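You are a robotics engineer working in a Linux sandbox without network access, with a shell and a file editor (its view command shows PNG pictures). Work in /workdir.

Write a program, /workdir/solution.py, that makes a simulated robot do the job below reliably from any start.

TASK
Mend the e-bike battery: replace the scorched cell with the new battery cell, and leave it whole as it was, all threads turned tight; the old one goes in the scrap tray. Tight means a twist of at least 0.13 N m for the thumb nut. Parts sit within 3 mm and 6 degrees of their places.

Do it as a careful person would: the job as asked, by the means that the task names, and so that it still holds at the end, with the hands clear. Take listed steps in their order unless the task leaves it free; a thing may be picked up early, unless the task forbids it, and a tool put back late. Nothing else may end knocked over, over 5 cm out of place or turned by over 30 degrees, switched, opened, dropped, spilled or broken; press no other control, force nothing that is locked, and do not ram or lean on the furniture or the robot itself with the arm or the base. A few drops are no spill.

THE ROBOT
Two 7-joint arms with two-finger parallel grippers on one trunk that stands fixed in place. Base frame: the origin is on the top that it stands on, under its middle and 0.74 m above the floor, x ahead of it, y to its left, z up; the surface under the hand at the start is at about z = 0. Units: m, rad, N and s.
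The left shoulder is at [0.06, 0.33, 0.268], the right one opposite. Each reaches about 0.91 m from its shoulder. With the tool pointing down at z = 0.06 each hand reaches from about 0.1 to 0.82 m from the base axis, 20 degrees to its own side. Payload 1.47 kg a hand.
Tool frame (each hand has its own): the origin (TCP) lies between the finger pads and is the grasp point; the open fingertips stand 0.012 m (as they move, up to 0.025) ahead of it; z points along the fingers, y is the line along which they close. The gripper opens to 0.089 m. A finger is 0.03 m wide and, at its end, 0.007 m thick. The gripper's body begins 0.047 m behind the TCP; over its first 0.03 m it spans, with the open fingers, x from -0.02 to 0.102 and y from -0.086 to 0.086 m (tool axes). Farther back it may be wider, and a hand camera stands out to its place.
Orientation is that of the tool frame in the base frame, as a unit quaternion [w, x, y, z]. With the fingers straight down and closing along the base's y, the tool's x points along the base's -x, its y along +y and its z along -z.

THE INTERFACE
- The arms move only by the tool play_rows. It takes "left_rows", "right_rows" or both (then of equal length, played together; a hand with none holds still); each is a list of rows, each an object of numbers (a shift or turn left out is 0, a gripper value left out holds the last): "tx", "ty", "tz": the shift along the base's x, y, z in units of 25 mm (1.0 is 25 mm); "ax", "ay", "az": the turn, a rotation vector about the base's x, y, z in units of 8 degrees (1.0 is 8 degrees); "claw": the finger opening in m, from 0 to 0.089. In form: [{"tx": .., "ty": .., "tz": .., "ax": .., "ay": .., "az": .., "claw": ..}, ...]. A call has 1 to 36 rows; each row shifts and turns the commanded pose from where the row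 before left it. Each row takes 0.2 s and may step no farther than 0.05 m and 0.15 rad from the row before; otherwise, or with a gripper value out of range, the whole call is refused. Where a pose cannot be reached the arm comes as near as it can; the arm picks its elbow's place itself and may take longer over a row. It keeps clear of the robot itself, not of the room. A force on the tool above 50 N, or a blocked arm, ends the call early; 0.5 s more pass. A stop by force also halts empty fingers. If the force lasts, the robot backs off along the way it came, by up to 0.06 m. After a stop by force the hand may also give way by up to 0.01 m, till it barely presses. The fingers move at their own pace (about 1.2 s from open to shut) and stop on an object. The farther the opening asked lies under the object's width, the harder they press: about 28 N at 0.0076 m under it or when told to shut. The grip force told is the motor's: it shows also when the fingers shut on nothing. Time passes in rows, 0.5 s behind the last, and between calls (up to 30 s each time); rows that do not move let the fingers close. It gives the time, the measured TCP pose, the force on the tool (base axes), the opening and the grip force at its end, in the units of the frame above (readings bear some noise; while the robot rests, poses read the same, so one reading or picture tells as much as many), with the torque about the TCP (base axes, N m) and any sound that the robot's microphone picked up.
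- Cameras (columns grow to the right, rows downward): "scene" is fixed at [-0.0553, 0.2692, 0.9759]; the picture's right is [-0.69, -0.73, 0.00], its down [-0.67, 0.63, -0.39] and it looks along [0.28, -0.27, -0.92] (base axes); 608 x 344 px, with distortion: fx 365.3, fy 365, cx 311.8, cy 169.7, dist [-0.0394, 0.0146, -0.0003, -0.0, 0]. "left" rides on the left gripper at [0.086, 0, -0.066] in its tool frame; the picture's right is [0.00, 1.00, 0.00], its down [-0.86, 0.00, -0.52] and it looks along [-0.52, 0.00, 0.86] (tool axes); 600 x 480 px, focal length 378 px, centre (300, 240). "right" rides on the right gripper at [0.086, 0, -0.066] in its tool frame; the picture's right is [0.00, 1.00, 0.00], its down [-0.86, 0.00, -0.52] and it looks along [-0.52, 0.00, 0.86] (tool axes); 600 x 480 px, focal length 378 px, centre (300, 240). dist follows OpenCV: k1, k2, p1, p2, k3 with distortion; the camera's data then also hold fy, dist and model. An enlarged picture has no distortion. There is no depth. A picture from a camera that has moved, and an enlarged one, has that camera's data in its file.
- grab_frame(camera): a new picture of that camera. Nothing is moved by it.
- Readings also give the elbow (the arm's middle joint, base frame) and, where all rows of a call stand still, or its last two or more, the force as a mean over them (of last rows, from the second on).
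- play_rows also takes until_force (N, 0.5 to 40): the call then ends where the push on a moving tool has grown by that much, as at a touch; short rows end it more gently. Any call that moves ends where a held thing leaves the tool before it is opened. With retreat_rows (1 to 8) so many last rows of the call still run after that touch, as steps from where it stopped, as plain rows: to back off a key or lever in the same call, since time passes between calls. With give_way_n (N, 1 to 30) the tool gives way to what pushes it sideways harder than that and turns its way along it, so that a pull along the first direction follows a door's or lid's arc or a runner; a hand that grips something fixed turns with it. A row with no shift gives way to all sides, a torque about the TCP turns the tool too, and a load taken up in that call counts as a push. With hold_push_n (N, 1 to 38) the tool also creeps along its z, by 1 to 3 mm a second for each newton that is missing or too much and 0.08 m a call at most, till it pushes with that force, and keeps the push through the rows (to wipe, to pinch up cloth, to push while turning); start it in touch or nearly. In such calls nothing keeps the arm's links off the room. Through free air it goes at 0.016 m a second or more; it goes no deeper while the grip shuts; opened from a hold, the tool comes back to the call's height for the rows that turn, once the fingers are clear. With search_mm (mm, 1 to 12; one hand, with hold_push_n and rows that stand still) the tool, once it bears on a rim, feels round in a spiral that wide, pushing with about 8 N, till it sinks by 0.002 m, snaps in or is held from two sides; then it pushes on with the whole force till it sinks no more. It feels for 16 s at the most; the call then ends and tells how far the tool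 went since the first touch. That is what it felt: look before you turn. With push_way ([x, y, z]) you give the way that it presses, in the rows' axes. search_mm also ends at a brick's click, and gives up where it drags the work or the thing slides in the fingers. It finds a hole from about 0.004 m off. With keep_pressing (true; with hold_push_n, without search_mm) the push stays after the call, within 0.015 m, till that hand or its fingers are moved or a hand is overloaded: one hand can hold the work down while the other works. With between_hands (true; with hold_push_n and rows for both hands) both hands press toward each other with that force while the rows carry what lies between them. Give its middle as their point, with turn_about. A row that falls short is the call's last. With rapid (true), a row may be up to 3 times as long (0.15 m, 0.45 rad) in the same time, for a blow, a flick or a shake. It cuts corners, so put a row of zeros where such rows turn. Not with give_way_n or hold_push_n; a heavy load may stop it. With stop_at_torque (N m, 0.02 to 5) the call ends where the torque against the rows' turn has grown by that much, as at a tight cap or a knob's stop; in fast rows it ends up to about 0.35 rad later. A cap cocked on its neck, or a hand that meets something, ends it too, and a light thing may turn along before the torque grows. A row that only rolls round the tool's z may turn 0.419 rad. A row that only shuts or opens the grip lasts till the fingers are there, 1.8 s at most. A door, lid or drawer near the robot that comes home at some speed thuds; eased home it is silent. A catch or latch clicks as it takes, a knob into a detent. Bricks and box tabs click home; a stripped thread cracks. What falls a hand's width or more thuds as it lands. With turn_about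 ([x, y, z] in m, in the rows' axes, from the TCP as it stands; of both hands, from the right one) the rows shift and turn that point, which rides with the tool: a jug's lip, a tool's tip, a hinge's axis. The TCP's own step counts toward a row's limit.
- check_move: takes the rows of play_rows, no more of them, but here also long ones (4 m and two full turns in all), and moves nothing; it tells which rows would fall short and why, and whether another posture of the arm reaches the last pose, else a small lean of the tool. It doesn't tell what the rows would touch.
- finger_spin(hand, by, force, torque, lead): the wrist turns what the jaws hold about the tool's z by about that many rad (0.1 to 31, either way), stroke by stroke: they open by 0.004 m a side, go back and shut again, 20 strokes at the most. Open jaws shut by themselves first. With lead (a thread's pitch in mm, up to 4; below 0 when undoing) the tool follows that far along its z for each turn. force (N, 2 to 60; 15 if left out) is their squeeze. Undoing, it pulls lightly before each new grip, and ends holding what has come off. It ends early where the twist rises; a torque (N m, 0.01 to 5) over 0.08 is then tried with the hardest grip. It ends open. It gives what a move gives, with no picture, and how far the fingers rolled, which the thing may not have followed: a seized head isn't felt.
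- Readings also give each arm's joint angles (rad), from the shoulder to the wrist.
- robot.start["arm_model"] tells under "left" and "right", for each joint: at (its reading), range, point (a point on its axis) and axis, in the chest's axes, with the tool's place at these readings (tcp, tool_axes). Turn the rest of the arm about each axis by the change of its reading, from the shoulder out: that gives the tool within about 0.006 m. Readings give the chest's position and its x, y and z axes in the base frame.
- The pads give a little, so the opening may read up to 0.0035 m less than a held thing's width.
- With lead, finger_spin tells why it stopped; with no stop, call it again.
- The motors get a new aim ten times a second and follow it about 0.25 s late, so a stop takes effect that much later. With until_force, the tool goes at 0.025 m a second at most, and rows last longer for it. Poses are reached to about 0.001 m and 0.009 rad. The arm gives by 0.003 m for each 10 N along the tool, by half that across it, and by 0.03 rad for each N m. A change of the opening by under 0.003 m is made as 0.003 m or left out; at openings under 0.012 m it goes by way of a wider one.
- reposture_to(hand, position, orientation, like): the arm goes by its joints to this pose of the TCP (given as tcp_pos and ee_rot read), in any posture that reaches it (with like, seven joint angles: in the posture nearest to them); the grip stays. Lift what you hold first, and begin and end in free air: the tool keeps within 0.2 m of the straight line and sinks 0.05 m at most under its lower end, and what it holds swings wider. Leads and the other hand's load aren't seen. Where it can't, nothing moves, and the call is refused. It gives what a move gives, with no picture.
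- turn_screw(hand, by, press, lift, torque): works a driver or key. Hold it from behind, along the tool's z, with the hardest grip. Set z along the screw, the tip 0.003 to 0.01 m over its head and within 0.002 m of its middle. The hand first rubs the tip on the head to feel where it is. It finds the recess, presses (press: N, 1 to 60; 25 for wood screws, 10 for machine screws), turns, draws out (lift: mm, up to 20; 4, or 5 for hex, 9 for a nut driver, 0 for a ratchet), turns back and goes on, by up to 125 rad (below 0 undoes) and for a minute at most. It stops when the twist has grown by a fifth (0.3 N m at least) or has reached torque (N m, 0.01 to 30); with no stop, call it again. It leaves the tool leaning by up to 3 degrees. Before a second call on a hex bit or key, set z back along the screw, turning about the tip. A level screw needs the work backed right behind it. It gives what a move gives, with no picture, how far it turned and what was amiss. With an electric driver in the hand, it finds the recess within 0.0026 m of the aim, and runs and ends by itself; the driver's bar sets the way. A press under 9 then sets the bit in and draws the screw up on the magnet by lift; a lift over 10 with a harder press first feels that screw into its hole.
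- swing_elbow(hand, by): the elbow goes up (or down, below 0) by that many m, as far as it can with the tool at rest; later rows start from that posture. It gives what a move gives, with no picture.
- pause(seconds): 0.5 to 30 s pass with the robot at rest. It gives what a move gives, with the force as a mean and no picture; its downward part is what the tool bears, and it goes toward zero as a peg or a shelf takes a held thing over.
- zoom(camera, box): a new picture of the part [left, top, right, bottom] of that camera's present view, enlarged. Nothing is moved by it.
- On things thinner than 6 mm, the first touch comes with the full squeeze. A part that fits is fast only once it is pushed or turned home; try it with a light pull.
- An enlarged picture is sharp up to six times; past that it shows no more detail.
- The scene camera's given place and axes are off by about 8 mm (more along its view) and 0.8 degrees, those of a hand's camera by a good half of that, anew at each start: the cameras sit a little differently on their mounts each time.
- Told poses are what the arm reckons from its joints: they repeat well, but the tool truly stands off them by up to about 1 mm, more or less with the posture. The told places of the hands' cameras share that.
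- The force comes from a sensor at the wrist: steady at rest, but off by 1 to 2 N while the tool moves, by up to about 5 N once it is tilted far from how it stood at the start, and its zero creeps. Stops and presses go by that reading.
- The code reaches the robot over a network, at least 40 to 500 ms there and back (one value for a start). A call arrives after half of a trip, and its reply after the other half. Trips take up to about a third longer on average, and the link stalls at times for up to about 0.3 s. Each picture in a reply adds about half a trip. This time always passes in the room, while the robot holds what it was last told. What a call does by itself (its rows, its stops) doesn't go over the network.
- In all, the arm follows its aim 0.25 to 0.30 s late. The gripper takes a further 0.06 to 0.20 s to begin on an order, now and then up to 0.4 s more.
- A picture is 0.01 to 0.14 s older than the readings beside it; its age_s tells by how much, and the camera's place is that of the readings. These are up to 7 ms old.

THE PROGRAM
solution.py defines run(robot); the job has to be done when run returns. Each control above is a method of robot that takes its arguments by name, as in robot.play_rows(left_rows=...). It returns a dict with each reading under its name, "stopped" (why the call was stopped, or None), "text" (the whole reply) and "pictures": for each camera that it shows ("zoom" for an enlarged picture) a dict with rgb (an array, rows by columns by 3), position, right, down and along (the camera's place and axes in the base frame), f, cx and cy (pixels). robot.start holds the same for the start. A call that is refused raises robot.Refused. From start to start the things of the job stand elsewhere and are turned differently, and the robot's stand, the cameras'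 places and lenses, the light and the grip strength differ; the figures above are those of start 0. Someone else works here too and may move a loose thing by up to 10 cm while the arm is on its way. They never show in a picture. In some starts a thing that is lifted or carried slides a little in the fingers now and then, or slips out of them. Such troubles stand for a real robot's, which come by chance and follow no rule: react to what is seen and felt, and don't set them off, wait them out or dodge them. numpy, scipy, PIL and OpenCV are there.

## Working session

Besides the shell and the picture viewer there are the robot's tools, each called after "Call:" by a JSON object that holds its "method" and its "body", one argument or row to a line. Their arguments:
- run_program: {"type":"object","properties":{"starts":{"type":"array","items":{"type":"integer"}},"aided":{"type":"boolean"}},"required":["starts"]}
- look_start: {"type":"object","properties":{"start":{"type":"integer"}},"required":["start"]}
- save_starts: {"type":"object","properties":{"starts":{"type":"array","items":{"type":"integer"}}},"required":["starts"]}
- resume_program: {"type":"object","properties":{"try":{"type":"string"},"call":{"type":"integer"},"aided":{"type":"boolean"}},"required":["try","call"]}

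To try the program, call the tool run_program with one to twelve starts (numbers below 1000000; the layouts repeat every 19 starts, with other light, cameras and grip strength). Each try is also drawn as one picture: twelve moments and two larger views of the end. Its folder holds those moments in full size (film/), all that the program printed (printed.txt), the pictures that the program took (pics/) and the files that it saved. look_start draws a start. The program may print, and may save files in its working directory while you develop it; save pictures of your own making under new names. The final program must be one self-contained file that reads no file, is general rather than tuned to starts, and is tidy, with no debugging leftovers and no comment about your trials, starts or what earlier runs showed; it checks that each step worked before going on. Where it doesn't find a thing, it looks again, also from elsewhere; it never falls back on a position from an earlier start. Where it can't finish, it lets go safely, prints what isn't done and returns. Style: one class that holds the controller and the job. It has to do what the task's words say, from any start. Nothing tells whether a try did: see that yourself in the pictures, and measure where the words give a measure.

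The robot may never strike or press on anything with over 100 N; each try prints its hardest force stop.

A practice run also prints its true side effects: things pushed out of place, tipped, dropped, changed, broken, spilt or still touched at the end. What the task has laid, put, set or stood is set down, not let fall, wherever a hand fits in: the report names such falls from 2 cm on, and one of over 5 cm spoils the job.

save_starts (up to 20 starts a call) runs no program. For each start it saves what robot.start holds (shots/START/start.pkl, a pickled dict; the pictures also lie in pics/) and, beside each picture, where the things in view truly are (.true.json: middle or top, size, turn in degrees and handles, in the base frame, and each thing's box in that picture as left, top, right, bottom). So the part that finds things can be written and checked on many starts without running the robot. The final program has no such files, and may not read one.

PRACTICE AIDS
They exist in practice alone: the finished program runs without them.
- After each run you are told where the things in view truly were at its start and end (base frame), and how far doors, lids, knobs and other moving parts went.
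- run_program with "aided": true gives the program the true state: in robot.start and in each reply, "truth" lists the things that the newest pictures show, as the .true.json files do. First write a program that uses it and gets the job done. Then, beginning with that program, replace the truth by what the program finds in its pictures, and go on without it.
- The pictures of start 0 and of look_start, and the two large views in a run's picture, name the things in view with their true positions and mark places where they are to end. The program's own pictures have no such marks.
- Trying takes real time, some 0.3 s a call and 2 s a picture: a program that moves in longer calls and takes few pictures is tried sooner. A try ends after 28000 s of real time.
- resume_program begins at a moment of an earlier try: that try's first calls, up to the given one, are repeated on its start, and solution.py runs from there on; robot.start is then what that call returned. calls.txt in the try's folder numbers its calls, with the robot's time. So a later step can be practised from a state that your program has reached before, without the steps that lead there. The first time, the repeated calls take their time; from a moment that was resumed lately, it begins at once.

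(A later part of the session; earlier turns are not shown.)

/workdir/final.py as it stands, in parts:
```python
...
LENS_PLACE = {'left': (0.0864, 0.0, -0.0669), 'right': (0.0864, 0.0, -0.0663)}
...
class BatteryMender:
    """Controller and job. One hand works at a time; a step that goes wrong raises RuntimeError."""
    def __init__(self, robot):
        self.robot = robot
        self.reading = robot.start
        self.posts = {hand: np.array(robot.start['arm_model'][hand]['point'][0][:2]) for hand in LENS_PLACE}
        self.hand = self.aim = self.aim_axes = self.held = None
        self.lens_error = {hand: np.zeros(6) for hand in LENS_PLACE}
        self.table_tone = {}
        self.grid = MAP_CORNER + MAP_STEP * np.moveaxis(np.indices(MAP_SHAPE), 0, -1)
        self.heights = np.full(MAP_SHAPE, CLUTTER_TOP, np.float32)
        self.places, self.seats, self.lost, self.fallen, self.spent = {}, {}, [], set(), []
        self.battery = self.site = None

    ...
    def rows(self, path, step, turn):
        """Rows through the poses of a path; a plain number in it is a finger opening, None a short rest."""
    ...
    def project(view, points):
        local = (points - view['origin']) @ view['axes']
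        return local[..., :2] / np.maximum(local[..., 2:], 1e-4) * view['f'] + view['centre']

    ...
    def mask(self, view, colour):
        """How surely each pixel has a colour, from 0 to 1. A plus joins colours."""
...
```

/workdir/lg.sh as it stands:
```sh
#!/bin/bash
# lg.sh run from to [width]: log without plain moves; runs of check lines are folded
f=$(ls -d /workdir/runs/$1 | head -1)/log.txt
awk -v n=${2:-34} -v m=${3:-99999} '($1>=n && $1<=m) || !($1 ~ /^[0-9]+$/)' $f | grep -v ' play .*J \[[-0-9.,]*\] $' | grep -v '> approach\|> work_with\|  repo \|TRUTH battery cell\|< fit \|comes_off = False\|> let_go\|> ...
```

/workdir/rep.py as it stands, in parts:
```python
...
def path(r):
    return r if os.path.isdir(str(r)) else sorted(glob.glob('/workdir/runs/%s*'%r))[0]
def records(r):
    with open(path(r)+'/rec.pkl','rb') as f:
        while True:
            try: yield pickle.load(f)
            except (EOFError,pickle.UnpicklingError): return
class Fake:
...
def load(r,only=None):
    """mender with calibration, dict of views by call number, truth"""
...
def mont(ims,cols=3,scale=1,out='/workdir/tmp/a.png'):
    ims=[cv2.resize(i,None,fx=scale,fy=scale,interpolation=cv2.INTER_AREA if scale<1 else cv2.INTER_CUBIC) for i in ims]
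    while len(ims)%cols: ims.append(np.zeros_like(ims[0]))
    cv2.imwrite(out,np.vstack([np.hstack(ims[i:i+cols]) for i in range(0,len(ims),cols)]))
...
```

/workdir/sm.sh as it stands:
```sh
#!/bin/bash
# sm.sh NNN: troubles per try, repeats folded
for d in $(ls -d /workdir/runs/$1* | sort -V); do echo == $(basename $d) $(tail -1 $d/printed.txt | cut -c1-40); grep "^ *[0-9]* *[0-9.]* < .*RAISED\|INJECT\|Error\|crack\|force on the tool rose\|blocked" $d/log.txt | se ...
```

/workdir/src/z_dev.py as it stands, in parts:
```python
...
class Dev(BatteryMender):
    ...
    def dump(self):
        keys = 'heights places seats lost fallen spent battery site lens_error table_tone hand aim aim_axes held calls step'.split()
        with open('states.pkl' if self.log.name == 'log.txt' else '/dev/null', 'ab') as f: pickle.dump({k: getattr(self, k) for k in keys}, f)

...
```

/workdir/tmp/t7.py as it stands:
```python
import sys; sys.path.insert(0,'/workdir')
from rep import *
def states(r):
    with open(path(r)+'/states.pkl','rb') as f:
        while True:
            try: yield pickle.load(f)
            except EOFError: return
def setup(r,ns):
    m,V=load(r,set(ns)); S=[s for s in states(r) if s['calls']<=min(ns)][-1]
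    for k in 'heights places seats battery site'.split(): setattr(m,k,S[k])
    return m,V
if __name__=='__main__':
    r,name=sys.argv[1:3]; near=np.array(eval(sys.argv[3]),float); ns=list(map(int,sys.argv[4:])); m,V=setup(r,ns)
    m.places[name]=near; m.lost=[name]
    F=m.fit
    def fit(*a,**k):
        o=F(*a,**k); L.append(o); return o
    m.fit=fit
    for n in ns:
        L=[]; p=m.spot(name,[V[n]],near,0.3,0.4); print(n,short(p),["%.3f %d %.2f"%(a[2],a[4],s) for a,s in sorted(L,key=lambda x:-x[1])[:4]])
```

Call:
{"method": "run_program", "body": {
  "starts": [229,232,234,235,236,239,240,241,230,231,233,238],
  "aided": true
}}

```text
start 229: the program ran to its end; ended at 864 s after 441 calls; force stops 0; side effects: none; picture: runs/045_start229/film.png
truly, at the start (base frame, m): battery cell middle [0.413, 0.312, 0.035], turned 170.0 degrees; battery cover middle [0.275, 0.03, 0.06], turned -90.0 degrees; pack scrap top [0.148, -0.179, 0.004], turned -97.0 degrees; battery leaflet middle [0.585, 0.021, 0.133], turned -100.0 degrees; scrap tray middle [0.148, -0.179, 0.013], turned -97.0 degrees
truly, at the end (base frame, m): battery cell middle [0.275, 0.043, 0.043], turned 124.0 degrees; battery cover middle [0.275, 0.03, 0.06], turned -90.0 degrees; scorched cell middle [0.147, -0.179, 0.039], turned -126.0 degrees; pack scrap top [0.148, -0.179, 0.004], turned -97.0 degrees
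The battery is mended.

start 232: the program ran to its end; ended at 416 s after 281 calls; force stops 0; side effects: none; picture: runs/045_start232/film.png
truly, at the start (base frame, m): battery cell middle [0.4, 0.372, 0.035], turned 24.0 degrees; battery cover middle [0.225, 0.18, 0.06], turned -90.0 degrees; pack scrap top [0.341, -0.077, 0.004], turned -94.0 degrees; battery leaflet middle [0.507, 0.091, 0.133], turned -92.0 degrees; scrap tray middle [0.341, -0.077, 0.013], turned -94.0 degrees; cell block middle [0.225, 0.51, 0.011], turned -90.0 degrees
truly, at the end (base frame, m): battery cell middle [0.4, 0.372, 0.035], turned 24.0 degrees; battery cover middle [0.225, 0.186, 0.066], turned -90.0 degrees; pack scrap top [0.341, -0.077, 0.004], turned -94.0 degrees
Stopped because the cover does not stay in sight. Not done: take the cover off; take the first nut off; take the second nut off; take the bar off; find the scorched cell; put the scorched cell in the scrap tray; fit the new cell; put the bar back on; put the second nut back on; put the first nut back on; put the cover back on

start 234: the program ran to its end; ended at 874 s after 401 calls; force stops 0; side effects: none; picture: runs/045_start234/film.png
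truly, at the start (base frame, m): battery cell middle [0.073, 0.436, 0.035], turned -61.0 degrees; battery cover middle [0.225, 0.18, 0.06], turned -90.0 degrees; battery leaflet middle [0.509, 0.139, 0.133], turned -107.0 degrees; cell block middle [0.225, 0.51, 0.011], turned -90.0 degrees
truly, at the end (base frame, m): battery cell middle [0.225, 0.193, 0.043], turned -12.0 degrees; battery cell middle [0.225, 0.072, 0.043], turned -90.0 degrees; contact rail middle [0.225, 0.18, 0.083], turned -90.0 degrees; thumb nut middle [0.225, 0.317, 0.094], turned 11.0 degrees; battery cover middle [0.225, 0.18, 0.06], turned -90.0 degrees; scorched cell middle [0.165, -0.138, 0.039], turned -119.0 degrees; pack scrap top [0.165, -0.137, 0.004], turned -108.0 degrees
The battery is mended.

start 235: the program ran to its end; ended at 1593 s after 2844 calls; force stops 0; side effects: none; picture: runs/045_start235/film.png
truly, at the start (base frame, m): battery cell middle [0.066, 0.16, 0.035], turned 60.0 degrees; battery cover middle [0.175, 0.13, 0.06], turned -90.0 degrees; pack scrap top [0.142, -0.151, 0.004], turned -112.0 degrees; battery leaflet middle [0.405, 0.244, 0.133], turned -73.0 degrees; scrap tray middle [0.142, -0.151, 0.013], turned -112.0 degrees; cell block middle [0.175, 0.46, 0.011], turned -90.0 degrees
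truly, at the end (base frame, m): 
Stopped because there is no way to the old cell. Not done: put the scorched cell in the scrap tray; fit the new cell; put the bar back on; put the second nut back on; put the first nut back on; put the cover back on

start 236: the program ran to its end; ended at 809 s after 383 calls; force stops 0; side effects: none; picture: runs/045_start236/film.png
truly, at the start (base frame, m): battery cell middle [0.443, 0.303, 0.035], turned 10.0 degrees; battery cover middle [0.275, 0.08, 0.06], turned -90.0 degrees; pack scrap top [0.257, -0.248, 0.004], turned -81.0 degrees; battery leaflet middle [0.483, 0.001, 0.133], turned -92.0 degrees; scrap tray middle [0.257, -0.248, 0.013], turned -81.0 degrees; cell block middle [0.275, 0.41, 0.011], turned -90.0 degrees
truly, at the end (base frame, m): battery cell middle [0.276, 0.093, 0.043], turned 101.0 degrees; battery cover middle [0.275, 0.08, 0.06], turned -90.0 degrees; scorched cell middle [0.257, -0.248, 0.039], turned -157.0 degrees; pack scrap top [0.257, -0.248, 0.004], turned -81.0 degrees; scrap tray middle [0.257, -0.248, 0.013], turned -81.0 degrees
The battery is mended.

start 239: the program ran to its end; ended at 1522 s after 784 calls; force stops 0; side effects: none; picture: runs/045_start239/film.png
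truly, at the start (base frame, m): battery cell middle [0.032, 0.243, 0.035], turned 152.0 degrees; battery cover middle [0.175, 0.13, 0.06], turned -90.0 degrees; pack scrap top [0.105, -0.154, 0.004], turned -126.0 degrees; battery leaflet middle [0.441, 0.09, 0.133], turned -84.0 degrees; cell block middle [0.175, 0.46, 0.011], turned -90.0 degrees
truly, at the end (base frame, m): 
Stopped because the cover does not stay in sight. Not done: put the cover back on

start 240: the program ran to its end; ended at 979 s after 621 calls; force stops 0; side effects: none; picture: runs/045_start240/film.png
truly, at the start (base frame, m): battery cell middle [0.026, 0.244, 0.035], turned 63.0 degrees; battery cover middle [0.225, 0.13, 0.06], turned -90.0 degrees; pack scrap top [0.147, -0.187, 0.004], turned -54.0 degrees; battery leaflet middle [0.508, 0.011, 0.133], turned -101.0 degrees; cell block middle [0.225, 0.46, 0.011], turned -90.0 degrees
truly, at the end (base frame, m): battery cell middle [0.225, 0.142, 0.043], turned -169.0 degrees; battery cover middle [0.225, 0.13, 0.06], turned -90.0 degrees; scorched cell middle [0.147, -0.186, 0.039], turned -121.0 degrees; pack scrap top [0.147, -0.187, 0.004], turned -54.0 degrees
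The battery is mended.

start 241: the program ran to its end; ended at 549 s after 319 calls; force stops 0; side effects: pack cell4 on the floor; picture: runs/045_start241/film.png
truly, at the start (base frame, m): battery cover middle [0.225, 0.18, 0.06], turned -90.0 degrees; pack scrap top [0.209, -0.077, 0.004], turned -110.0 degrees; battery leaflet middle [0.485, 0.249, 0.133], turned -82.0 degrees; scrap tray middle [0.209, -0.077, 0.013], turned -110.0 degrees
truly, at the end (base frame, m): 
Stopped because there is no way to the new cell. Not done: fit the new cell; put the bar back on; put the second nut back on; put the first nut back on; put the cover back on

start 230: the program ran to its end; ended at 967 s after 448 calls; force stops 0; side effects: none; picture: runs/045_start230/film.png
truly, at the start (base frame, m): battery cell middle [0.12, -0.036, 0.035], turned -123.0 degrees; battery cover middle [0.275, 0.03, 0.06], turned -90.0 degrees; pack scrap top [0.164, -0.206, 0.004], turned -72.0 degrees; battery leaflet middle [0.512, -0.03, 0.133], turned -79.0 degrees; scrap tray middle [0.164, -0.206, 0.013], turned -72.0 degrees; cell block middle [0.275, 0.36, 0.011], turned -90.0 degrees
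truly, at the end (base frame, m): battery cell middle [0.275, 0.041, 0.043], turned -99.0 degrees; battery cover middle [0.275, 0.03, 0.06], turned -90.0 degrees; scorched cell middle [0.164, -0.206, 0.039], turned -130.0 degrees; pack scrap top [0.164, -0.206, 0.004], turned -72.0 degrees; battery leaflet middle [0.512, -0.03, 0.133], turned -79.0 degrees; scrap tray middle [0.164, -0.206, 0.013], turned -72.0 degrees
The battery is mended.

start 231: the program ran to its end; ended at 902 s after 379 calls; force stops 0; side effects: none; picture: runs/045_start231/film.png
truly, at the start (base frame, m): battery cell middle [0.136, 0.144, 0.035], turned -12.0 degrees; battery cover middle [0.275, 0.13, 0.06], turned -90.0 degrees; pack scrap top [0.337, -0.177, 0.004], turned -66.0 degrees; battery leaflet middle [0.462, 0.264, 0.133], turned -89.0 degrees; scrap tray middle [0.337, -0.177, 0.013], turned -66.0 degrees; cell block middle [0.275, 0.46, 0.011], turned -90.0 degrees
truly, at the end (base frame, m): battery cell middle [0.275, 0.142, 0.043], turned -48.0 degrees; battery cover middle [0.275, 0.13, 0.06], turned -90.0 degrees; scorched cell middle [0.336, -0.179, 0.039], turned -151.0 degrees; pack scrap top [0.337, -0.177, 0.004], turned -66.0 degrees; scrap tray middle [0.337, -0.177, 0.013], turned -66.0 degrees
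The battery is mended.

start 233: the program ran to its end; ended at 1024 s after 540 calls; force stops 0; side effects: none; picture: runs/045_start233/film.png
truly, at the start (base frame, m): battery cell middle [0.366, 0.053, 0.035], turned 165.0 degrees; battery cover middle [0.275, 0.18, 0.06], turned -90.0 degrees; pack scrap top [0.294, -0.145, 0.004], turned -90.0 degrees; battery leaflet middle [0.556, 0.299, 0.133], turned -71.0 degrees; cell block middle [0.275, 0.51, 0.011], turned -90.0 degrees; scrap tray middle [0.294, -0.145, 0.013], turned -90.0 degrees
truly, at the end (base frame, m): battery cover middle [0.275, 0.18, 0.06], turned -90.0 degrees; scorched cell middle [0.295, -0.144, 0.039], turned -142.0 degrees; pack scrap top [0.294, -0.145, 0.004], turned -90.0 degrees; scrap tray middle [0.294, -0.145, 0.013], turned -90.0 degrees
The battery is mended.

start 238: the program ran to its end; ended at 3848 s after 912 calls; force stops 0; side effects: none; picture: runs/045_start238/film.png
truly, at the start (base frame, m): battery cell middle [0.211, 0.025, 0.035], turned 41.0 degrees; battery cover middle [0.275, 0.03, 0.06], turned -90.0 degrees; pack scrap top [0.146, -0.098, 0.004], turned 10.0 degrees; battery leaflet middle [0.495, -0.024, 0.133], turned -91.0 degrees; cell block middle [0.275, 0.36, 0.011], turned -90.0 degrees; scrap tray middle [0.146, -0.098, 0.013], turned 10.0 degrees
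truly, at the end (base frame, m): 
Stopped because there is no way to the cover. Not done: put the cover back on
```

```bash
cd /workdir; ./sm.sh 045 | cut -c1-200
```

```text
== 045_start229 The battery is mended.
148 INJECT bar 1 of 11; 150 the bar slipped x2; 335 the first nut slipped; 411 the cover does not go into its seat
== 045_start230 The battery is mended.
205 INJECT new cell 3 of 14; 207 the new cell slipped; 232 the new cell does not lie as it did
== 045_start231 The battery is mended.
== 045_start232 Stopped because the cover does not stay
49 INJECT cover 2 of 40; 51 the cover slipped; 84 the cover does not stay in sight x7
== 045_start233 The battery is mended.
91 INJECT first nut 21 of 24; 93 the first nut slipped; 198 the new cell slipped; 272 INJECT new cell 7 of 13; 274 the new cell slipped; 487 the fingers met something on the way to the cover
== 045_start234 The battery is mended.
== 045_start235 Stopped because there is no way to the o
212 the tray was moved; 236 the old cell does not lie as it did; 662 there is no way to the old cell; 828.7 is no way to the old cell; 1019.8 is no way to the old cell; 1210.0 is no way to the old cel
== 045_start236 The battery is mended.
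48 INJECT cover 7 of 16; 50 the cover slipped; 125 INJECT second nut 34 of 60; 128 the second nut slipped
== 045_start238 Stopped because there is no way to the c
91 INJECT first nut 12 of 17; 93 the first nut slipped; 347 INJECT cover 38 of 46; 350 the cover slipped; 481 the cover does not stay in sight x5; 900 there is no way to the cover x2
== 045_start239 Stopped because the cover does not stay
197 INJECT old cell 10 of 21; 199 the old cell slipped; 525 INJECT cover 5 of 38; 527 the cover slipped; 559 the cover does not stay in sight x5; 701 the fingers missed the cover; 783 the cover does n
== 045_start240 The battery is mended.
331 INJECT second nut 8 of 15; 333 the second nut slipped; 375 INJECT second nut 18 of 31; 377 the second nut slipped; 469 INJECT first nut 9 of 12; 471 the first nut slipped; 487 INJECT first nut 4 o
== 045_start241 Stopped because there is no way to the n
135 INJECT second nut 20 of 26; 137 the second nut slipped; 215 INJECT new cell 5 of 54; 217 the new cell slipped; 240 there is no way to the new cell x7
```

```bash
cd /workdir; ./lg.sh 045_start232 49 86 210 | head -50
```

```text
 49 74.5 INJECT cover 2 of 40
 51 78.8 < approach RAISED the cover slipped out of the fingers
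 51 78.8 < put RAISED the cover slipped out of the fingers
 51 78.8 < put_aside RAISED the cover slipped out of the fingers
 51 78.8 < take_off RAISED the cover slipped out of the fingers
 51 78.8 > recover
 54 81.2 TRUTH battery cover [0.225, 0.186, 0.066] -90.0 2
 54 81.2 < spot cover [<view 54>] [0.2446 0.1655 0.1763 -90.0003 0.4052] 0.3 = [0.2262 0.1499 0.046 -90.1824 0.] (6.5s)
 54 81.2 > take_off cover
 54 81.2 > fetch cover
 54 81.2 > pick cover ~ 0.089
 57 92.0 < approach = [[0.2259 0.0399 0.18 -90.1824 0.], [0.2262 0.1499 0.18 -90.1824 0.], [0.2262 0.1499 0.07 -90.1824 0.], [0.2262 0.1499 0.092 -90.1824 0.], [0.2262 0.1499 0.102 -90.1824 0.]] 
 58 92.0 < spot cover [<view 58>] [0.2262 0.1499 0.046 -90.1824 0.] 0.14 = None (0.6s)
 60 95.5 < approach = [[0.3 0.17 0.36 -115.641 25.]] 
 61 95.5 < spot cover [<view 61>] [0.2262 0.1499 0.046 -90.1824 0.] 0.3 0.4 = [0.2237 0.1817 0.06 -91.2195 0.] (7.1s)
 63 105.4 < approach = [[0.2214 0.0717 0.194 -91.2195 0.], [0.2237 0.1817 0.194 -91.2195 0.], [0.2237 0.1817 0.084 -91.2195 0.], [0.2237 0.1817 0.106 -91.2195 0.], [0.2237 0.1817 0.116 -91.2195 0.]] 
 64 105.4 < spot cover [<view 64>] [0.2237 0.1817 0.06 -91.2195 0.] 0.14 = [0.2237 0.1772 0.06 -90.1142 0.] (1.5s)
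 69 111.0 < approach = [[0.2235 0.0672 0.194 -90.1142 0.], [0.2237 0.1772 0.194 -90.1142 0.], [0.2237 0.1772 0.084 -90.1142 0.], [0.2237 0.1772 0.106 -90.1142 0.], [0.2237 0.1772 0.116 -90.1142 0.]] 
 70 111.0 < spot cover [<view 70>] [0.2237 0.1772 0.06 -90.1142 0.] 0.14 = None (1.6s)
 72 115.6 < approach = [[0.3 0.17 0.36 -115.641 25.]] 
 73 115.6 < spot cover [<view 73>] [0.2237 0.1772 0.06 -90.1142 0.] 0.3 0.4 = [0.224 0.1817 0.06 -91.1956 0.] (10.1s)
 75 128.5 < approach = [[0.2217 0.0717 0.194 -91.1956 0.], [0.224 0.1817 0.194 -91.1956 0.], [0.224 0.1817 0.084 -91.1956 0.], [0.224 0.1817 0.106 -91.1956 0.], [0.224 0.1817 0.116 -91.1956 0.]] 
 80 132.3 < approach = [[0.2217 0.0717 0.194 -91.1956 0.], [0.224 0.1817 0.194 -91.1956 0.], [0.224 0.1817 0.084 -91.1956 0.], [0.224 0.1817 0.106 -91.1956 0.], [0.224 0.1817 0.116 -91.1956 0.]] 
 81 132.3 < spot cover [<view 81>] [0.224 0.1817 0.06 -91.1956 0.] 0.14 = [0.2237 0.1772 0.06 -90.0937 0.] (1.6s)
 84 135.5 < pick RAISED the cover does not stay in sight
 84 135.5 < fetch RAISED the cover does not stay in sight
 84 135.5 < take_off RAISED the cover does not stay in sight
 84 135.5 > recover
 86 137.4 > take_off cover
 86 137.4 > fetch cover
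 86 137.4 > pick cover ~ 0.089
```

```bash
cd /workdir; ./lg.sh 045_start235 165 250 210 | head -90
```

```text
 165 351.5 TRUTH thumb nut [0.268, 0.139, 0.007] 90.0 0
 165 351.5 TRUTH thumb nut [0.28, 0.069, 0.007] 3.0 0
 169 356.8 TRUTH thumb nut [0.268, 0.139, 0.007] 90.0 0
 169 356.8 TRUTH thumb nut [0.28, 0.069, 0.007] 3.0 0
 170 357.9 > measure_load
 173 360.8 > put_aside
 173 360.8 > put ~
 175 367.5 < approach = [[0.51 -0.2111 0.0462 -89.8699 -0.2733], [0.51 -0.2111 0.0262 -89.8699 -0.2733], [0.51 -0.2107 0.1062 -89.8699 -0.2733], [0.51 -0.2111 0.0262 -89.8699 -0.2733]] (0.5s)
 176 369.6 play 10 {'until_force': 3.0} aim [0.51 -0.2111 0.0082 -89.8699 -0.2733] at [0.5098, -0.2115, 0.0272] w 0.024 g 27.8 F [-0.1, 0.2, -0.3] J [0.2,0.3,0.1,2.3,-0.1,0.5,-1.3] !! stopped in row 7: touch
 176 369.6 < touch_down [0.51 -0.2111 0.0262 -89.8699 -0.2733] = 0.001015 
 179 372.2 TRUTH contact rail [0.509, -0.21, 0.005] -90.0 0
 179 372.2 < spot bar [<view 179>] [0.5098 -0.2103 0.0053 -90.1619 0.] 0.14 = [0.5107 -0.2108 0.0043 -89.7352 0.] (0.8s)
 179 372.2 > inspect_row
 181 377.5 < approach = [[0.2252 0.1299 0.19 -179.9587 0.]] 
 182 377.5 < inspect_row = [<view 182>, ~] 
 182 377.5 > scrap_old_cell
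 185 383.2 < approach = [[0.1424 -0.1546 0.2 -115.1589 -15.]] 
 186 383.2 < spot tray [<view 186>] [0.1424 -0.1546 0.013 -111.4834 0.] 0.14 = [0.1513 -0.1289 0.013 -111.7463 0.] 
 186 383.2 > fetch old cell 0
 186 383.2 > pick old cell ~ 0.042
 191 389.6 < approach = [[0.1752 0.1419 0.158 -89.9587 0.], [0.1752 0.1419 0.118 -89.9587 0.], [0.1752 0.1419 0.078 -89.9587 0.], [0.1752 0.1419 0.1 -89.9587 0.], [0.1752 0.1419 0.11 -89.9587 0.]] 
 196 395.5 > measure_load
 199 398.3 > put [[0.1513 -0.1289 0.039 -114.4175 0.], [0.1513 -0.1289 0.039 -144.4175 0.], [0.1513 -0.1289 0.039 -84.4175 0.], [0.1513 -0.1289 0.039 -174.4175 0.], [0.1513 -0.1289 0.039 -54.4175 0.], [0.1513 -
 201 403.2 < approach = [[0.1513 -0.1289 0.131 -114.4175 0.], [0.1513 -0.1289 0.074 -114.4175 0.], [0.1513 -0.1289 0.154 -114.4175 0.], [0.1513 -0.1289 0.074 -114.4175 0.]] 
 202 407.2 play 19 {'until_force': 3.0} aim [0.1513 -0.1289 0.056 -114.4175 0.] at [0.1514, -0.1288, 0.0737] w 0.0209 g 27.5 F [0.0, 0.5, 0.5] J [0.9,-0.7,0.4,3.1,0.4,0.7,-0.2] !! stopped in row 17: touch
 202 407.2 < touch_down [0.1513 -0.1289 0.074 -114.4175 0.] = -0.0003001 
 207 413.3 < approach = [[0.1513 -0.1289 0.2 -114.4175 0.]] 
 208 413.3 TRUTH scorched cell [0.151, -0.128, 0.039] -114.0 0
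 208 413.3 < spot tray [<view 208>] [0.1513 -0.1289 0.013 -111.7463 0.] 0.14 = [0.1425 -0.1526 0.013 -111.8914 0.] 
 209 413.3 < spot old cell [<view 209>] [0.1514 -0.1287 0.0387 -114.3367 0.] 0.14 = None 
 211 417.3 < approach = [[0.27 -0.12 0.36 -135. 0.]] 
 212 417.3 < spot old cell [<view 212>] [0.1514 -0.1287 0.0387 -114.3367 0.] 0.3 0.4 = [0.1851 0.099 0.0345 -14.9849 -90.] (4.5s)
 212 417.3 < scrap_old_cell RAISED the tray was moved
 212 417.3 > recover
 214 423.9 > scrap_old_cell
 217 428.1 < approach = [[0.1425 -0.1526 0.2 -114.9366 -15.]] 
 218 428.1 < spot tray [<view 218>] [0.1425 -0.1526 0.013 -111.8914 0.] 0.14 = [0.1423 -0.1512 0.013 -111.8128 0.] 
 218 428.1 > fetch old cell -6.859
 218 428.1 > pick old cell ~ 0.032
 221 431.2 < pick = False 
 221 431.2 > pick old cell ~ 0.032
 224 433.2 < pick = False 
 224 433.2 > pick old cell ~ 0.089
 229 439.1 < approach = [[0.1851 0.099 0.1272 -104.9849 0.], [0.1851 0.099 0.0872 -104.9849 0.], [0.1851 0.099 0.0472 -104.9849 0.], [0.1851 0.099 0.0692 -104.9849 0.], [0.1851 0.099 0.0792 -104.9849 0.]] 
 229 439.1 > cell_in_seat old cell
 229 439.1 > inspect_row
 231 442.9 < approach = [[0.2252 0.1299 0.19 -179.9587 0.]] 
 232 442.9 < inspect_row = [<view 232>, ~] 
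 232 442.9 < sunk <view 232> [0.1751 0.1417 0.043 -89.9587 0.] = 0.001 
 233 442.9 < spot old cell [<view 233>] [0.1851 0.099 0.0345 -14.9849 -90.] 0.14 = None (0.7s)
 235 448.4 < approach = [[0.17 0.08 0.36 -105.0184 45.]] 
 236 448.4 < spot old cell [<view 236>] [0.1851 0.099 0.0345 -14.9849 -90.] 0.3 0.4 = [0.1394 0.3576 0.035 0. 0.] (4.7s)
 236 448.4 < pick RAISED the old cell does not lie as it did
 236 448.4 < fetch RAISED the old cell does not lie as it did
 236 448.4 < scrap_old_cell RAISED the old cell does not lie as it did
 236 448.4 > recover
 238 455.1 > scrap_old_cell
 241 459.5 < approach = [[0.1423 -0.1512 0.2 -114.7024 -15.]] 
 242 459.5 < spot tray [<view 242>] [0.1423 -0.1512 0.013 -111.8128 0.] 0.14 = [0.1426 -0.1509 0.013 -111.8615 0.] 
 242 459.5 > fetch old cell -6.768
 242 459.5 > pick old cell ~ 0.042
 246 462.7 check: right row 16: the arm would meet the robot's body; short by 0.005 m and 0.0 rad; another posture of the arm reaches the last pose)
   ...5 checks
```

```bash
cd /workdir; cat tmp/v1.py; python tmp/v1.py 045_start235:186,209,212,236
```

```text
import sys; sys.path.insert(0,'/workdir')
from rep import *
ims=[]
for a in sys.argv[1:]:
    r,ns=a.split(':'); ns=list(map(int,ns.split(',')))
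    m,V=load(r,set(ns))
    ims+=[draw(m,V[n]) for n in ns if n in V]
mont(ims,3,0.8)
```

View /workdir/tmp/a.png

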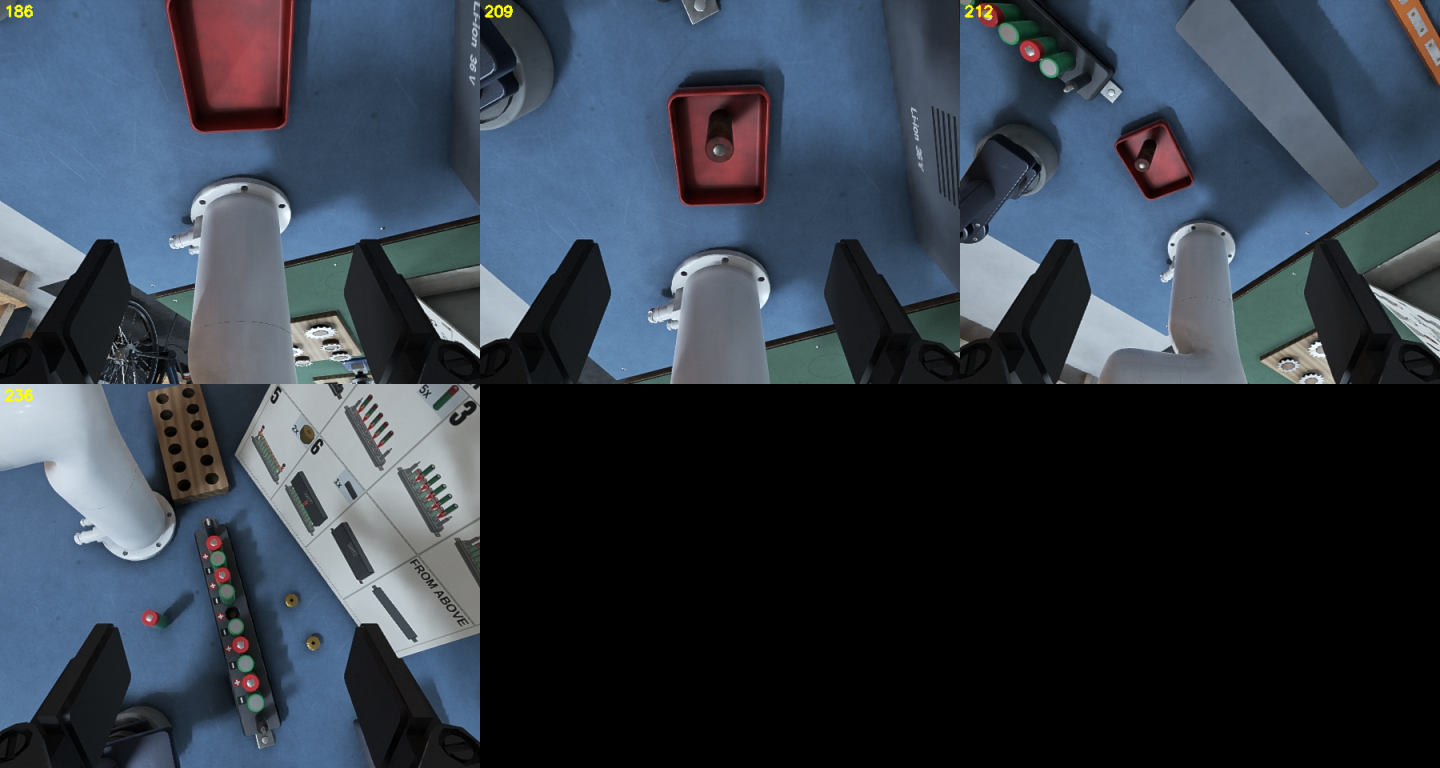

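```bash
cd /workdir; cat tmp/v5.py; grep -n ' fit old cell' runs/045_start235/log.txt | awk '$2==209||$2==212||$2==236' | sed 's/  */ /g' | cut -c1-170 | head -30; cat rep.py
```

```text
"""v5.py colours half run:call:x:y:z ...: crops and masks"""
import sys; sys.path.insert(0,'/workdir')
from rep import *
cols=sys.argv[1].split(','); half=float(sys.argv[2]); rows=[[] for _ in range(len(cols)+1)]
A=[a.split(':') for a in sys.argv[3:]]; L={r:load(r,{int(a[1]) for a in A if a[0]==r}) for r in {a[0] for a in A}}
for r,n,x,y,z in A:
    n=int(n); m,V=L[r]; v=V[n]; P=np.array([float(x),float(y),float(z)])
    u=m.project(v,P); d=np.linalg.norm(v['origin']-P); h=int(half*v['f']/d)
    for row,im in zip(rows,[v['rgb'][...,::-1].copy()]+[cv2.cvtColor((m.mask(v,c)*255).astype(np.uint8),cv2.COLOR_GRAY2BGR) for c in cols]):
        row.append(cv2.resize(cv2.getRectSubPix(im,(2*h,2*h),tuple(map(float,u))),(200,200),interpolation=cv2.INTER_CUBIC))
    cv2.putText(rows[0][-1],str(n),(5,20),0,.6,(0,255,255),2)
mont(sum(rows,[]),len(A))
341: 209 413.3 < fit old cell [<view 209>] [ 0.1514 -0.1287 0.0387 -180. 0. ] = [[ 0.1503 -0.1322 0.0387 -180. 0. ], 0.4464] 
342: 209 413.3 < fit old cell [<view 209>] [ 0.1394 -0.1567 0.0387 -180. 0. ] = [[ 0.1191 -0.2013 0.0387 -180. 0. ], 0] 
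343: 209 413.3 < fit old cell [<view 209>] [ 0.1154 -0.1967 0.0105 -16. -90. ] = [[ 0.1156 -0.1967 0.0105 -22.6155 -90. ], 0.4196] 
350: 212 417.3 < fit old cell [<view 212>] [ 0.1514 -0.1327 0.0387 -180. 0. ] = [[ 0.1472 -0.1336 0.0387 -180. 0. ], 0.4107] 
351: 212 417.3 < fit old cell [<view 212>] [ 0.1474 -0.1327 0.039 -180. 0. ] = [[ 0.1472 -0.1334 0.039 -180. 0. ], 0.4018] 
352: 212 417.3 < fit old cell [<view 212>] [ 0.1754 -0.1207 0.039 -180. 0. ] = [[ 0.1738 -0.1192 0.039 -180. 0. ], 0.2589] 
353: 212 417.3 < fit old cell [<view 212>] [ 0.1274 -0.1727 0.039 -180. 0. ] = [[ 0.1274 -0.1727 0.039 -180. 0. ], 0] 
354: 212 417.3 < fit old cell [<view 212>] [ 0.1554 -0.1287 0.0145 -156. -90. ] = [[ 0.1938 -0.1196 0.0145 -197.6014 -90. ], 0] 
355: 212 417.3 < fit old cell [<view 212>] [ 0.1274 -0.1407 0.0145 24. -90. ] = [[ 0.1198 -0.1385 0.0145 9.3425 -90. ], 0.2679] 
356: 212 417.3 < fit old cell [<view 212>] [ 0.1834 0.0393 0.059 -180. 0. ] = [[ 0.1826 0.0387 0.059 -180. 0. ], 0.4196] 
357: 212 417.3 < fit old cell [<view 212>] [ 0.1834 0.0873 0.059 -180. 0. ] = [[ 0.1836 0.0838 0.059 -180. 0. ], 0.3521] 
358: 212 417.3 < fit old cell [<view 212>] [ 0.1914 0.0953 0.0345 -16. -90. ] = [[ 0.1851 0.099 0.0345 -14.9849 -90. ], 0.5962] 
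359: 212 417.3 < fit old cell [<view 212>] [ 0.1874 0.0513 0.0885 -84. -90. ] = [[ 0.1835 0.0565 0.0885 -91.3218 -90. ], 0.4314] 
412: 236 448.4 < fit old cell [<view 236>] [0.2131 0.387 0.035 0. 0. ] = [[0.2145 0.3864 0.035 0. 0. ], 0.3661] 
413: 236 448.4 < fit old cell [<view 236>] [0.1411 0.355 0.035 0. 0. ] = [[0.1394 0.3576 0.035 0. 0. ], 0.4821] 
414: 236 448.4 < fit old cell [<view 236>] [0.1411 0.395 0.035 0. 0. ] = [[0.1401 0.3795 0.035 0. 0. ], 0.3125] 
415: 236 448.4 < fit old cell [<view 236>] [0.1731 0.355 0.035 0. 0. ] = [[0.1755 0.3588 0.035 0. 0. ], 0.1071] 
416: 236 448.4 < fit old cell [<view 236>] [ 0.1811 0.211 0.0885 -76. -90. ] = [[ 0.1774 0.2112 0.0885 -90.2584 -90. ], 0.4732] 
417: 236 448.4 < fit old cell [<view 236>] [ 0.1691 0.155 0.0885 -100. -90. ] = [[ 0.1736 0.1603 0.0885 -99.9516 -90. ], 0.4286] 
418: 236 448.4 < fit old cell [<view 236>] [ 0.1731 0.115 0.0885 104. -90. ] = [[ 0.1726 0.1182 0.0885 102.788 -90. ], 0.3393] 
419: 236 448.4 < fit old cell [<view 236>] [ 0.1811 0.071 0.0885 -76. -90. ] = [[ 0.1782 0.0718 0.0885 -90.3291 -90. ], 0.4196] 
420: 236 448.4 < fit old cell [<view 236>] [ 0.1731 0.023 0.0885 -84. -90. ] = [[ 0.181 0.0219 0.0885 -80.5558 -90. ], 0.3214] 
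"""offline access to recorded runs"""
import sys,pickle,glob,os; sys.path.insert(0,'/workdir')
import numpy as np, cv2
from devsol import *
def path(r):
    return r if os.path.isdir(str(r)) else sorted(glob.glob('/workdir/runs/%s*'%r))[0]
def records(r):
    with open(path(r)+'/rec.pkl','rb') as f:
        while True:
            try: yield pickle.load(f)
            except (EOFError,pickle.UnpicklingError): return
class Fake:
    Refused=ValueError
    def __init__(s,start): s.start=start
def load(r,only=None):
    """mender with calibration, dict of views by call number, truth"""
    it=records(r); S=next(it); m=BatteryMender(Fake(S)); m.carve=lambda v:None
    V={}; shots=[m.snapshot(h,S['pictures'][h]) for h in LENS_PLACE]; n0={'left':0,'right':0}
    for n,(name,a,rep) in enumerate(it,1):
        if isinstance(rep,str): continue
        if 'left_tcp_pos' in rep: m.reading=rep
        if name=='grab_frame':
            h=a['camera']; survey=n0[h]<len(LOOKOUTS[h]); n0[h]+=1
            if survey or only is None or n in only:
                v=m.snapshot(h,rep['pictures'][h]); v['n']=n; v['truth']={t['name']:t for t in rep.get('truth',[])}; V[n]=v
                if survey: shots.append(v)
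    for h in LENS_PLACE: m.calibrate([s for s in shots if s['hand']==h])
    for v in list(V.values())+shots[:2]: m.develop(v)
    m.shots=shots
    return m,V
def draw(m,v,items=(),colour=None,gain=1):
    im=v['rgb'][...,::-1].copy() if colour is None else cv2.cvtColor((m.mask(v,colour)*255).astype(np.uint8),cv2.COLOR_GRAY2BGR)
    for name,at in items:
        for corners,sign in m.outlines(name):
            cv2.polylines(im,[(cv2.convexHull(m.project(v,placed(corners,at)).astype(np.float32))*16).clip(-1e6,1e6).astype(np.int32)],True,(0,0,255),1,cv2.LINE_AA,4)
    cv2.putText(im,str(v.get('n','')),(5,20),0,0.6,(0,255,255),2)
    return im
def mont(ims,cols=3,scale=1,out='/workdir/tmp/a.png'):
    ims=[cv2.resize(i,None,fx=scale,fy=scale,interpolation=cv2.INTER_AREA if scale<1 else cv2.INTER_CUBIC) for i in ims]
    while len(ims)%cols: ims.append(np.zeros_like(ims[0]))
    cv2.imwrite(out,np.vstack([np.hstack(ims[i:i+cols]) for i in range(0,len(ims),cols)]))
class Stop(BaseException): pass
class Replay:
    """answers calls from a recording; check_move is answered by a stub when the order differs"""
    Refused=ValueError
    def __init__(s,r,upto=10**9):
        s.it=records(r); s.start=next(s.it); s.n=0; s.upto=upto; s.pending=None
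    def __getattr__(s,name):
        def f(**a):
            while True:
                rec=s.pending or next(s.it,None); s.pending=None
                if rec is None or s.n>=s.upto: raise Stop()
                if name=='check_move' and rec[0]!=name: s.pending=rec; return {'text':'every row is in reach'}
                s.n+=1
                if rec[0]=='check_move' and name!='check_move': continue
                if rec[0]!=name: print('diverged at',s.n,rec[0],name); raise Stop()
                if isinstance(rec[2],str): raise ValueError(rec[2])
                return rec[2]
        return f
def replay(r,upto=10**9):
    m=Dev(Replay(r,upto),'/workdir/tmp/log.txt')
    try: m.run()
    except Stop: pass
    return m
def hmap(m,marks=(),sc=3):
    im=cv2.applyColorMap((np.clip(m.ground()/0.3,0,1)**.5*255).astype(np.uint8),cv2.COLORMAP_JET)
    for name,p in marks: im[m.footprint(name,p)]=255
    return cv2.resize(im[::-1,::-1],None,fx=sc,fy=sc,interpolation=cv2.INTER_NEAREST)
```

```bash
cd /workdir; df -h /workdir | tail -1; ls -d runs/*/ | wc -l; ls runs/*/rec.pkl | wc -l; cat > tmp/bench0.py <<'E'
"""collect views that show the scorched cell off the battery"""
import sys; sys.path.insert(0,'/workdir'); sys.path.insert(0,'/workdir/tmp')
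from t7 import *
out=[]
for r in sorted(glob.glob('/workdir/runs/04[245]*')+glob.glob('/workdir/runs/039*')):
    if not os.path.exists(r+'/rec.pkl') or not os.path.exists(r+'/states.pkl'): continue
    it=records(r); next(it); want={}; seen={}
    for n,(c,a,rep) in enumerate(it,1):
        if c=='grab_frame' and isinstance(rep,dict):
            for t in rep.get('truth',[]):
                if t['name']=='scorched cell' and 'centre' in t and t['centre'][2]<0.0405 and rep['right_grip_width']>0.03:
                    k=tuple(np.round(t['centre'],2)); seen[k]=seen.get(k,0)+1
                    if seen[k]<=2: want[n]=t
    if not want: continue
    m,V=load(r,set(want)); S=list(states(r))
    for n,t in want.items():
        s=[s for s in S if s['calls']<=n][-1]; v=V[n]; v['masks']={}; v['tone']=v['tone'].astype(np.float32)
        out.append((os.path.basename(r),n,v,t,{k:s[k] for k in 'heights places seats battery site'.split()},m.posts))
pickle.dump(out,open('/workdir/tmp/bench_old.pkl','wb'))
for o in out: print(o[0],o[1],o[3]['centre'],o[3].get('yaw'),o[3].get('tilt'))
E
time python tmp/bench0.py | paste - - | cut -c1-150
```

```text
/dev/vda        252G  9.2G   73G  12% /
149
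107Traceback (most recent call last):
  File "/workdir/tmp/bench0.py", line 11, in <module>
    if t['name']=='scorched cell' and 'centre' in t and t['centre'][2]<0.0405 and rep['right_grip_width']>0.03:
                                                                                  ~~~^^^^^^^^^^^^^^^^^^^^
KeyError: 'right_grip_width'

real	0m0.801s
user	0m0.727s
sys	0m0.111s
```

```bash
cd /workdir; sed -i "s/ and rep\['right_grip_width'\]>0.03//" tmp/bench0.py; time python tmp/bench0.py | paste - - - | cut -c1-190; cat > tmp/b1.py <<'E'
import sys; sys.path.insert(0,'/workdir')
from rep import *
B=pickle.load(open('/workdir/tmp/bench_old.pkl','rb')); a,b,st=map(int,sys.argv[1:4]); cols=sys.argv[4].split(','); rows=[[] for _ in range(len(cols)+1)]
class R: start={'arm_model':{h:{'point':[B[0][5][h]]} for h in LENS_PLACE}}
m=BatteryMender(Fake(R.start))
for i in range(a,b,st):
    r,n,v,t,s,_=B[i]; P=np.array(t['centre']); u=m.project(v,P); d=np.linalg.norm(v['origin']-P); h=int(.05*v['f']/d)
    for row,im in zip(rows,[v['rgb'][...,::-1].copy()]+[cv2.cvtColor((m.mask(v,c)*255).astype(np.uint8),cv2.COLOR_GRAY2BGR) for c in cols]):
        row.append(cv2.resize(cv2.getRectSubPix(im,(2*h,2*h),tuple(map(float,u))),(160,160),interpolation=cv2.INTER_CUBIC))
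    cv2.putText(rows[0][-1],str(i),(5,20),0,.6,(0,255,255),2)
mont(sum(rows,[]),len(rows[0]))
E
python tmp/b1.py 0 50 5 brown,red
```

```text
039_start197 195 [0.143, -0.15, 0.039] -114.0 0	039_start197 196 [0.143, -0.15, 0.039] -114.0 0	039_start198 212 [0.257, -0.247, 0.039] -157.0 0
039_start198 215 [0.257, -0.247, 0.039] -157.0 0	039_start199 178 [0.143, -0.109, 0.039] -110.0 0	039_start199 181 [0.143, -0.109, 0.039] -110.0 0
039_start200 189 [0.147, -0.098, 0.039] -110.0 0	039_start200 192 [0.147, -0.098, 0.039] -110.0 0	039_start201 224 [0.106, -0.152, 0.039] -104.0 0
039_start201 225 [0.106, -0.152, 0.039] -104.0 0	039_start202 295 [0.178, -0.087, 0.011] 173.0 90	039_start202 315 [0.178, -0.087, 0.011] 173.0 90
039_start202 335 [0.338, -0.25, 0.011] -120.0 90	039_start202 338 [0.338, -0.25, 0.011] -120.0 90	039_start202 423 [0.147, -0.187, 0.039] -122.0 0
039_start202 424 [0.147, -0.187, 0.039] -122.0 0	042_start209 203 [0.175, -0.213, 0.039] -134.0 0	042_start210 210 [0.412, 0.022, 0.017] -103.0 78
042_start210 218 [0.412, 0.022, 0.017] -103.0 78	042_start210 230 [0.509, -0.48, 0.011] 88.0 90	042_start210 235 [0.509, -0.48, 0.011] 88.0 90
042_start210 249 [0.521, -0.457, 0.011] -93.0 90	042_start210 308 [0.521, -0.457, 0.011] -93.0 90	042_start211 184 [0.164, -0.206, 0.039] -130.0 0
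042_start211 190 [0.164, -0.206, 0.039] -130.0 0	042_start212 178 [0.392, 0.033, 0.011] -90.0 90	042_start213 180 [0.341, -0.076, 0.039] -108.0 0
042_start214 196 [0.293, -0.144, 0.039] -142.0 0	042_start214 279 [0.293, -0.144, 0.039] -142.0 0	042_start215 182 [0.167, -0.136, 0.039] -119.0 0
042_start215 192 [0.167, -0.136, 0.039] -119.0 0	042_start217 180 [0.262, -0.126, 0.035] -133.0 0	042_start217 184 [0.262, -0.126, 0.035] -133.0 0
042_start217 208 [0.263, -0.245, 0.039] -155.0 0	042_start217 268 [0.263, -0.245, 0.039] -155.0 0	042_start218 182 [0.144, -0.111, 0.039] -111.0 0
042_start219 187 [0.178, 0.093, 0.011] -118.0 90	042_start219 196 [0.178, 0.093, 0.011] -118.0 90	042_start219 210 [0.132, -0.107, 0.015] 63.0 90
042_start219 213 [0.132, -0.107, 0.015] 63.0 90	042_start220 206 [0.104, -0.153, 0.039] -99.0 0	042_start220 279 [0.104, -0.153, 0.039] -99.0 0
044_start228 184 [0.175, -0.214, 0.039] -135.0 0	044_start228 219 [0.175, -0.214, 0.039] -135.0 0	044_start237 190 [0.141, -0.114, 0.039] -111.0 0
044_start237 274 [0.141, -0.114, 0.039] -111.0 0	045_start229 210 [0.147, -0.179, 0.039] -126.0 0	045_start229 394 [0.147, -0.179, 0.039] -126.0 0
045_start230 184 [0.164, -0.206, 0.039] -130.0 0	045_start230 232 [0.164, -0.206, 0.039] -130.0 0	045_start231 181 [0.336, -0.179, 0.039] -151.0 0
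045_start231 221 [0.336, -0.179, 0.039] -151.0 0	045_start233 182 [0.295, -0.144, 0.039] -142.0 0	045_start233 231 [0.295, -0.144, 0.039] -142.0 0
045_start234 187 [0.165, -0.138, 0.039] -119.0 0	045_start234 197 [0.165, -0.138, 0.039] -119.0 0	045_start235 208 [0.151, -0.128, 0.039] -114.0 0
045_start235 209 [0.151, -0.128, 0.039] -114.0 0	045_start236 192 [0.257, -0.248, 0.039] -157.0 0	045_start236 248 [0.257, -0.248, 0.039] -157.0 0
045_start238 188 [0.147, -0.099, 0.039] -110.0 0	045_start238 232 [0.147, -0.099, 0.039] -110.0 0	045_start239 202 [0.081, -0.028, 0.011] 83.0 90
045_start239 219 [0.081, -0.028, 0.011] 83.0 90	045_start239 239 [0.11, -0.145, 0.014] 144.0 90	045_start239 374 [0.11, -0.145, 0.014] 144.0 90
045_start240 192 [0.147, -0.186, 0.039] -121.0 0	045_start240 270 [0.147, -0.186, 0.039] -121.0 0	045_start241 188 [0.21, -0.076, 0.039] -120.0 0
045_start241 198 [0.21, -0.076, 0.039] -120.0 0		
real	0m19.309s
user	0m14.445s
sys	0m3.467s
```

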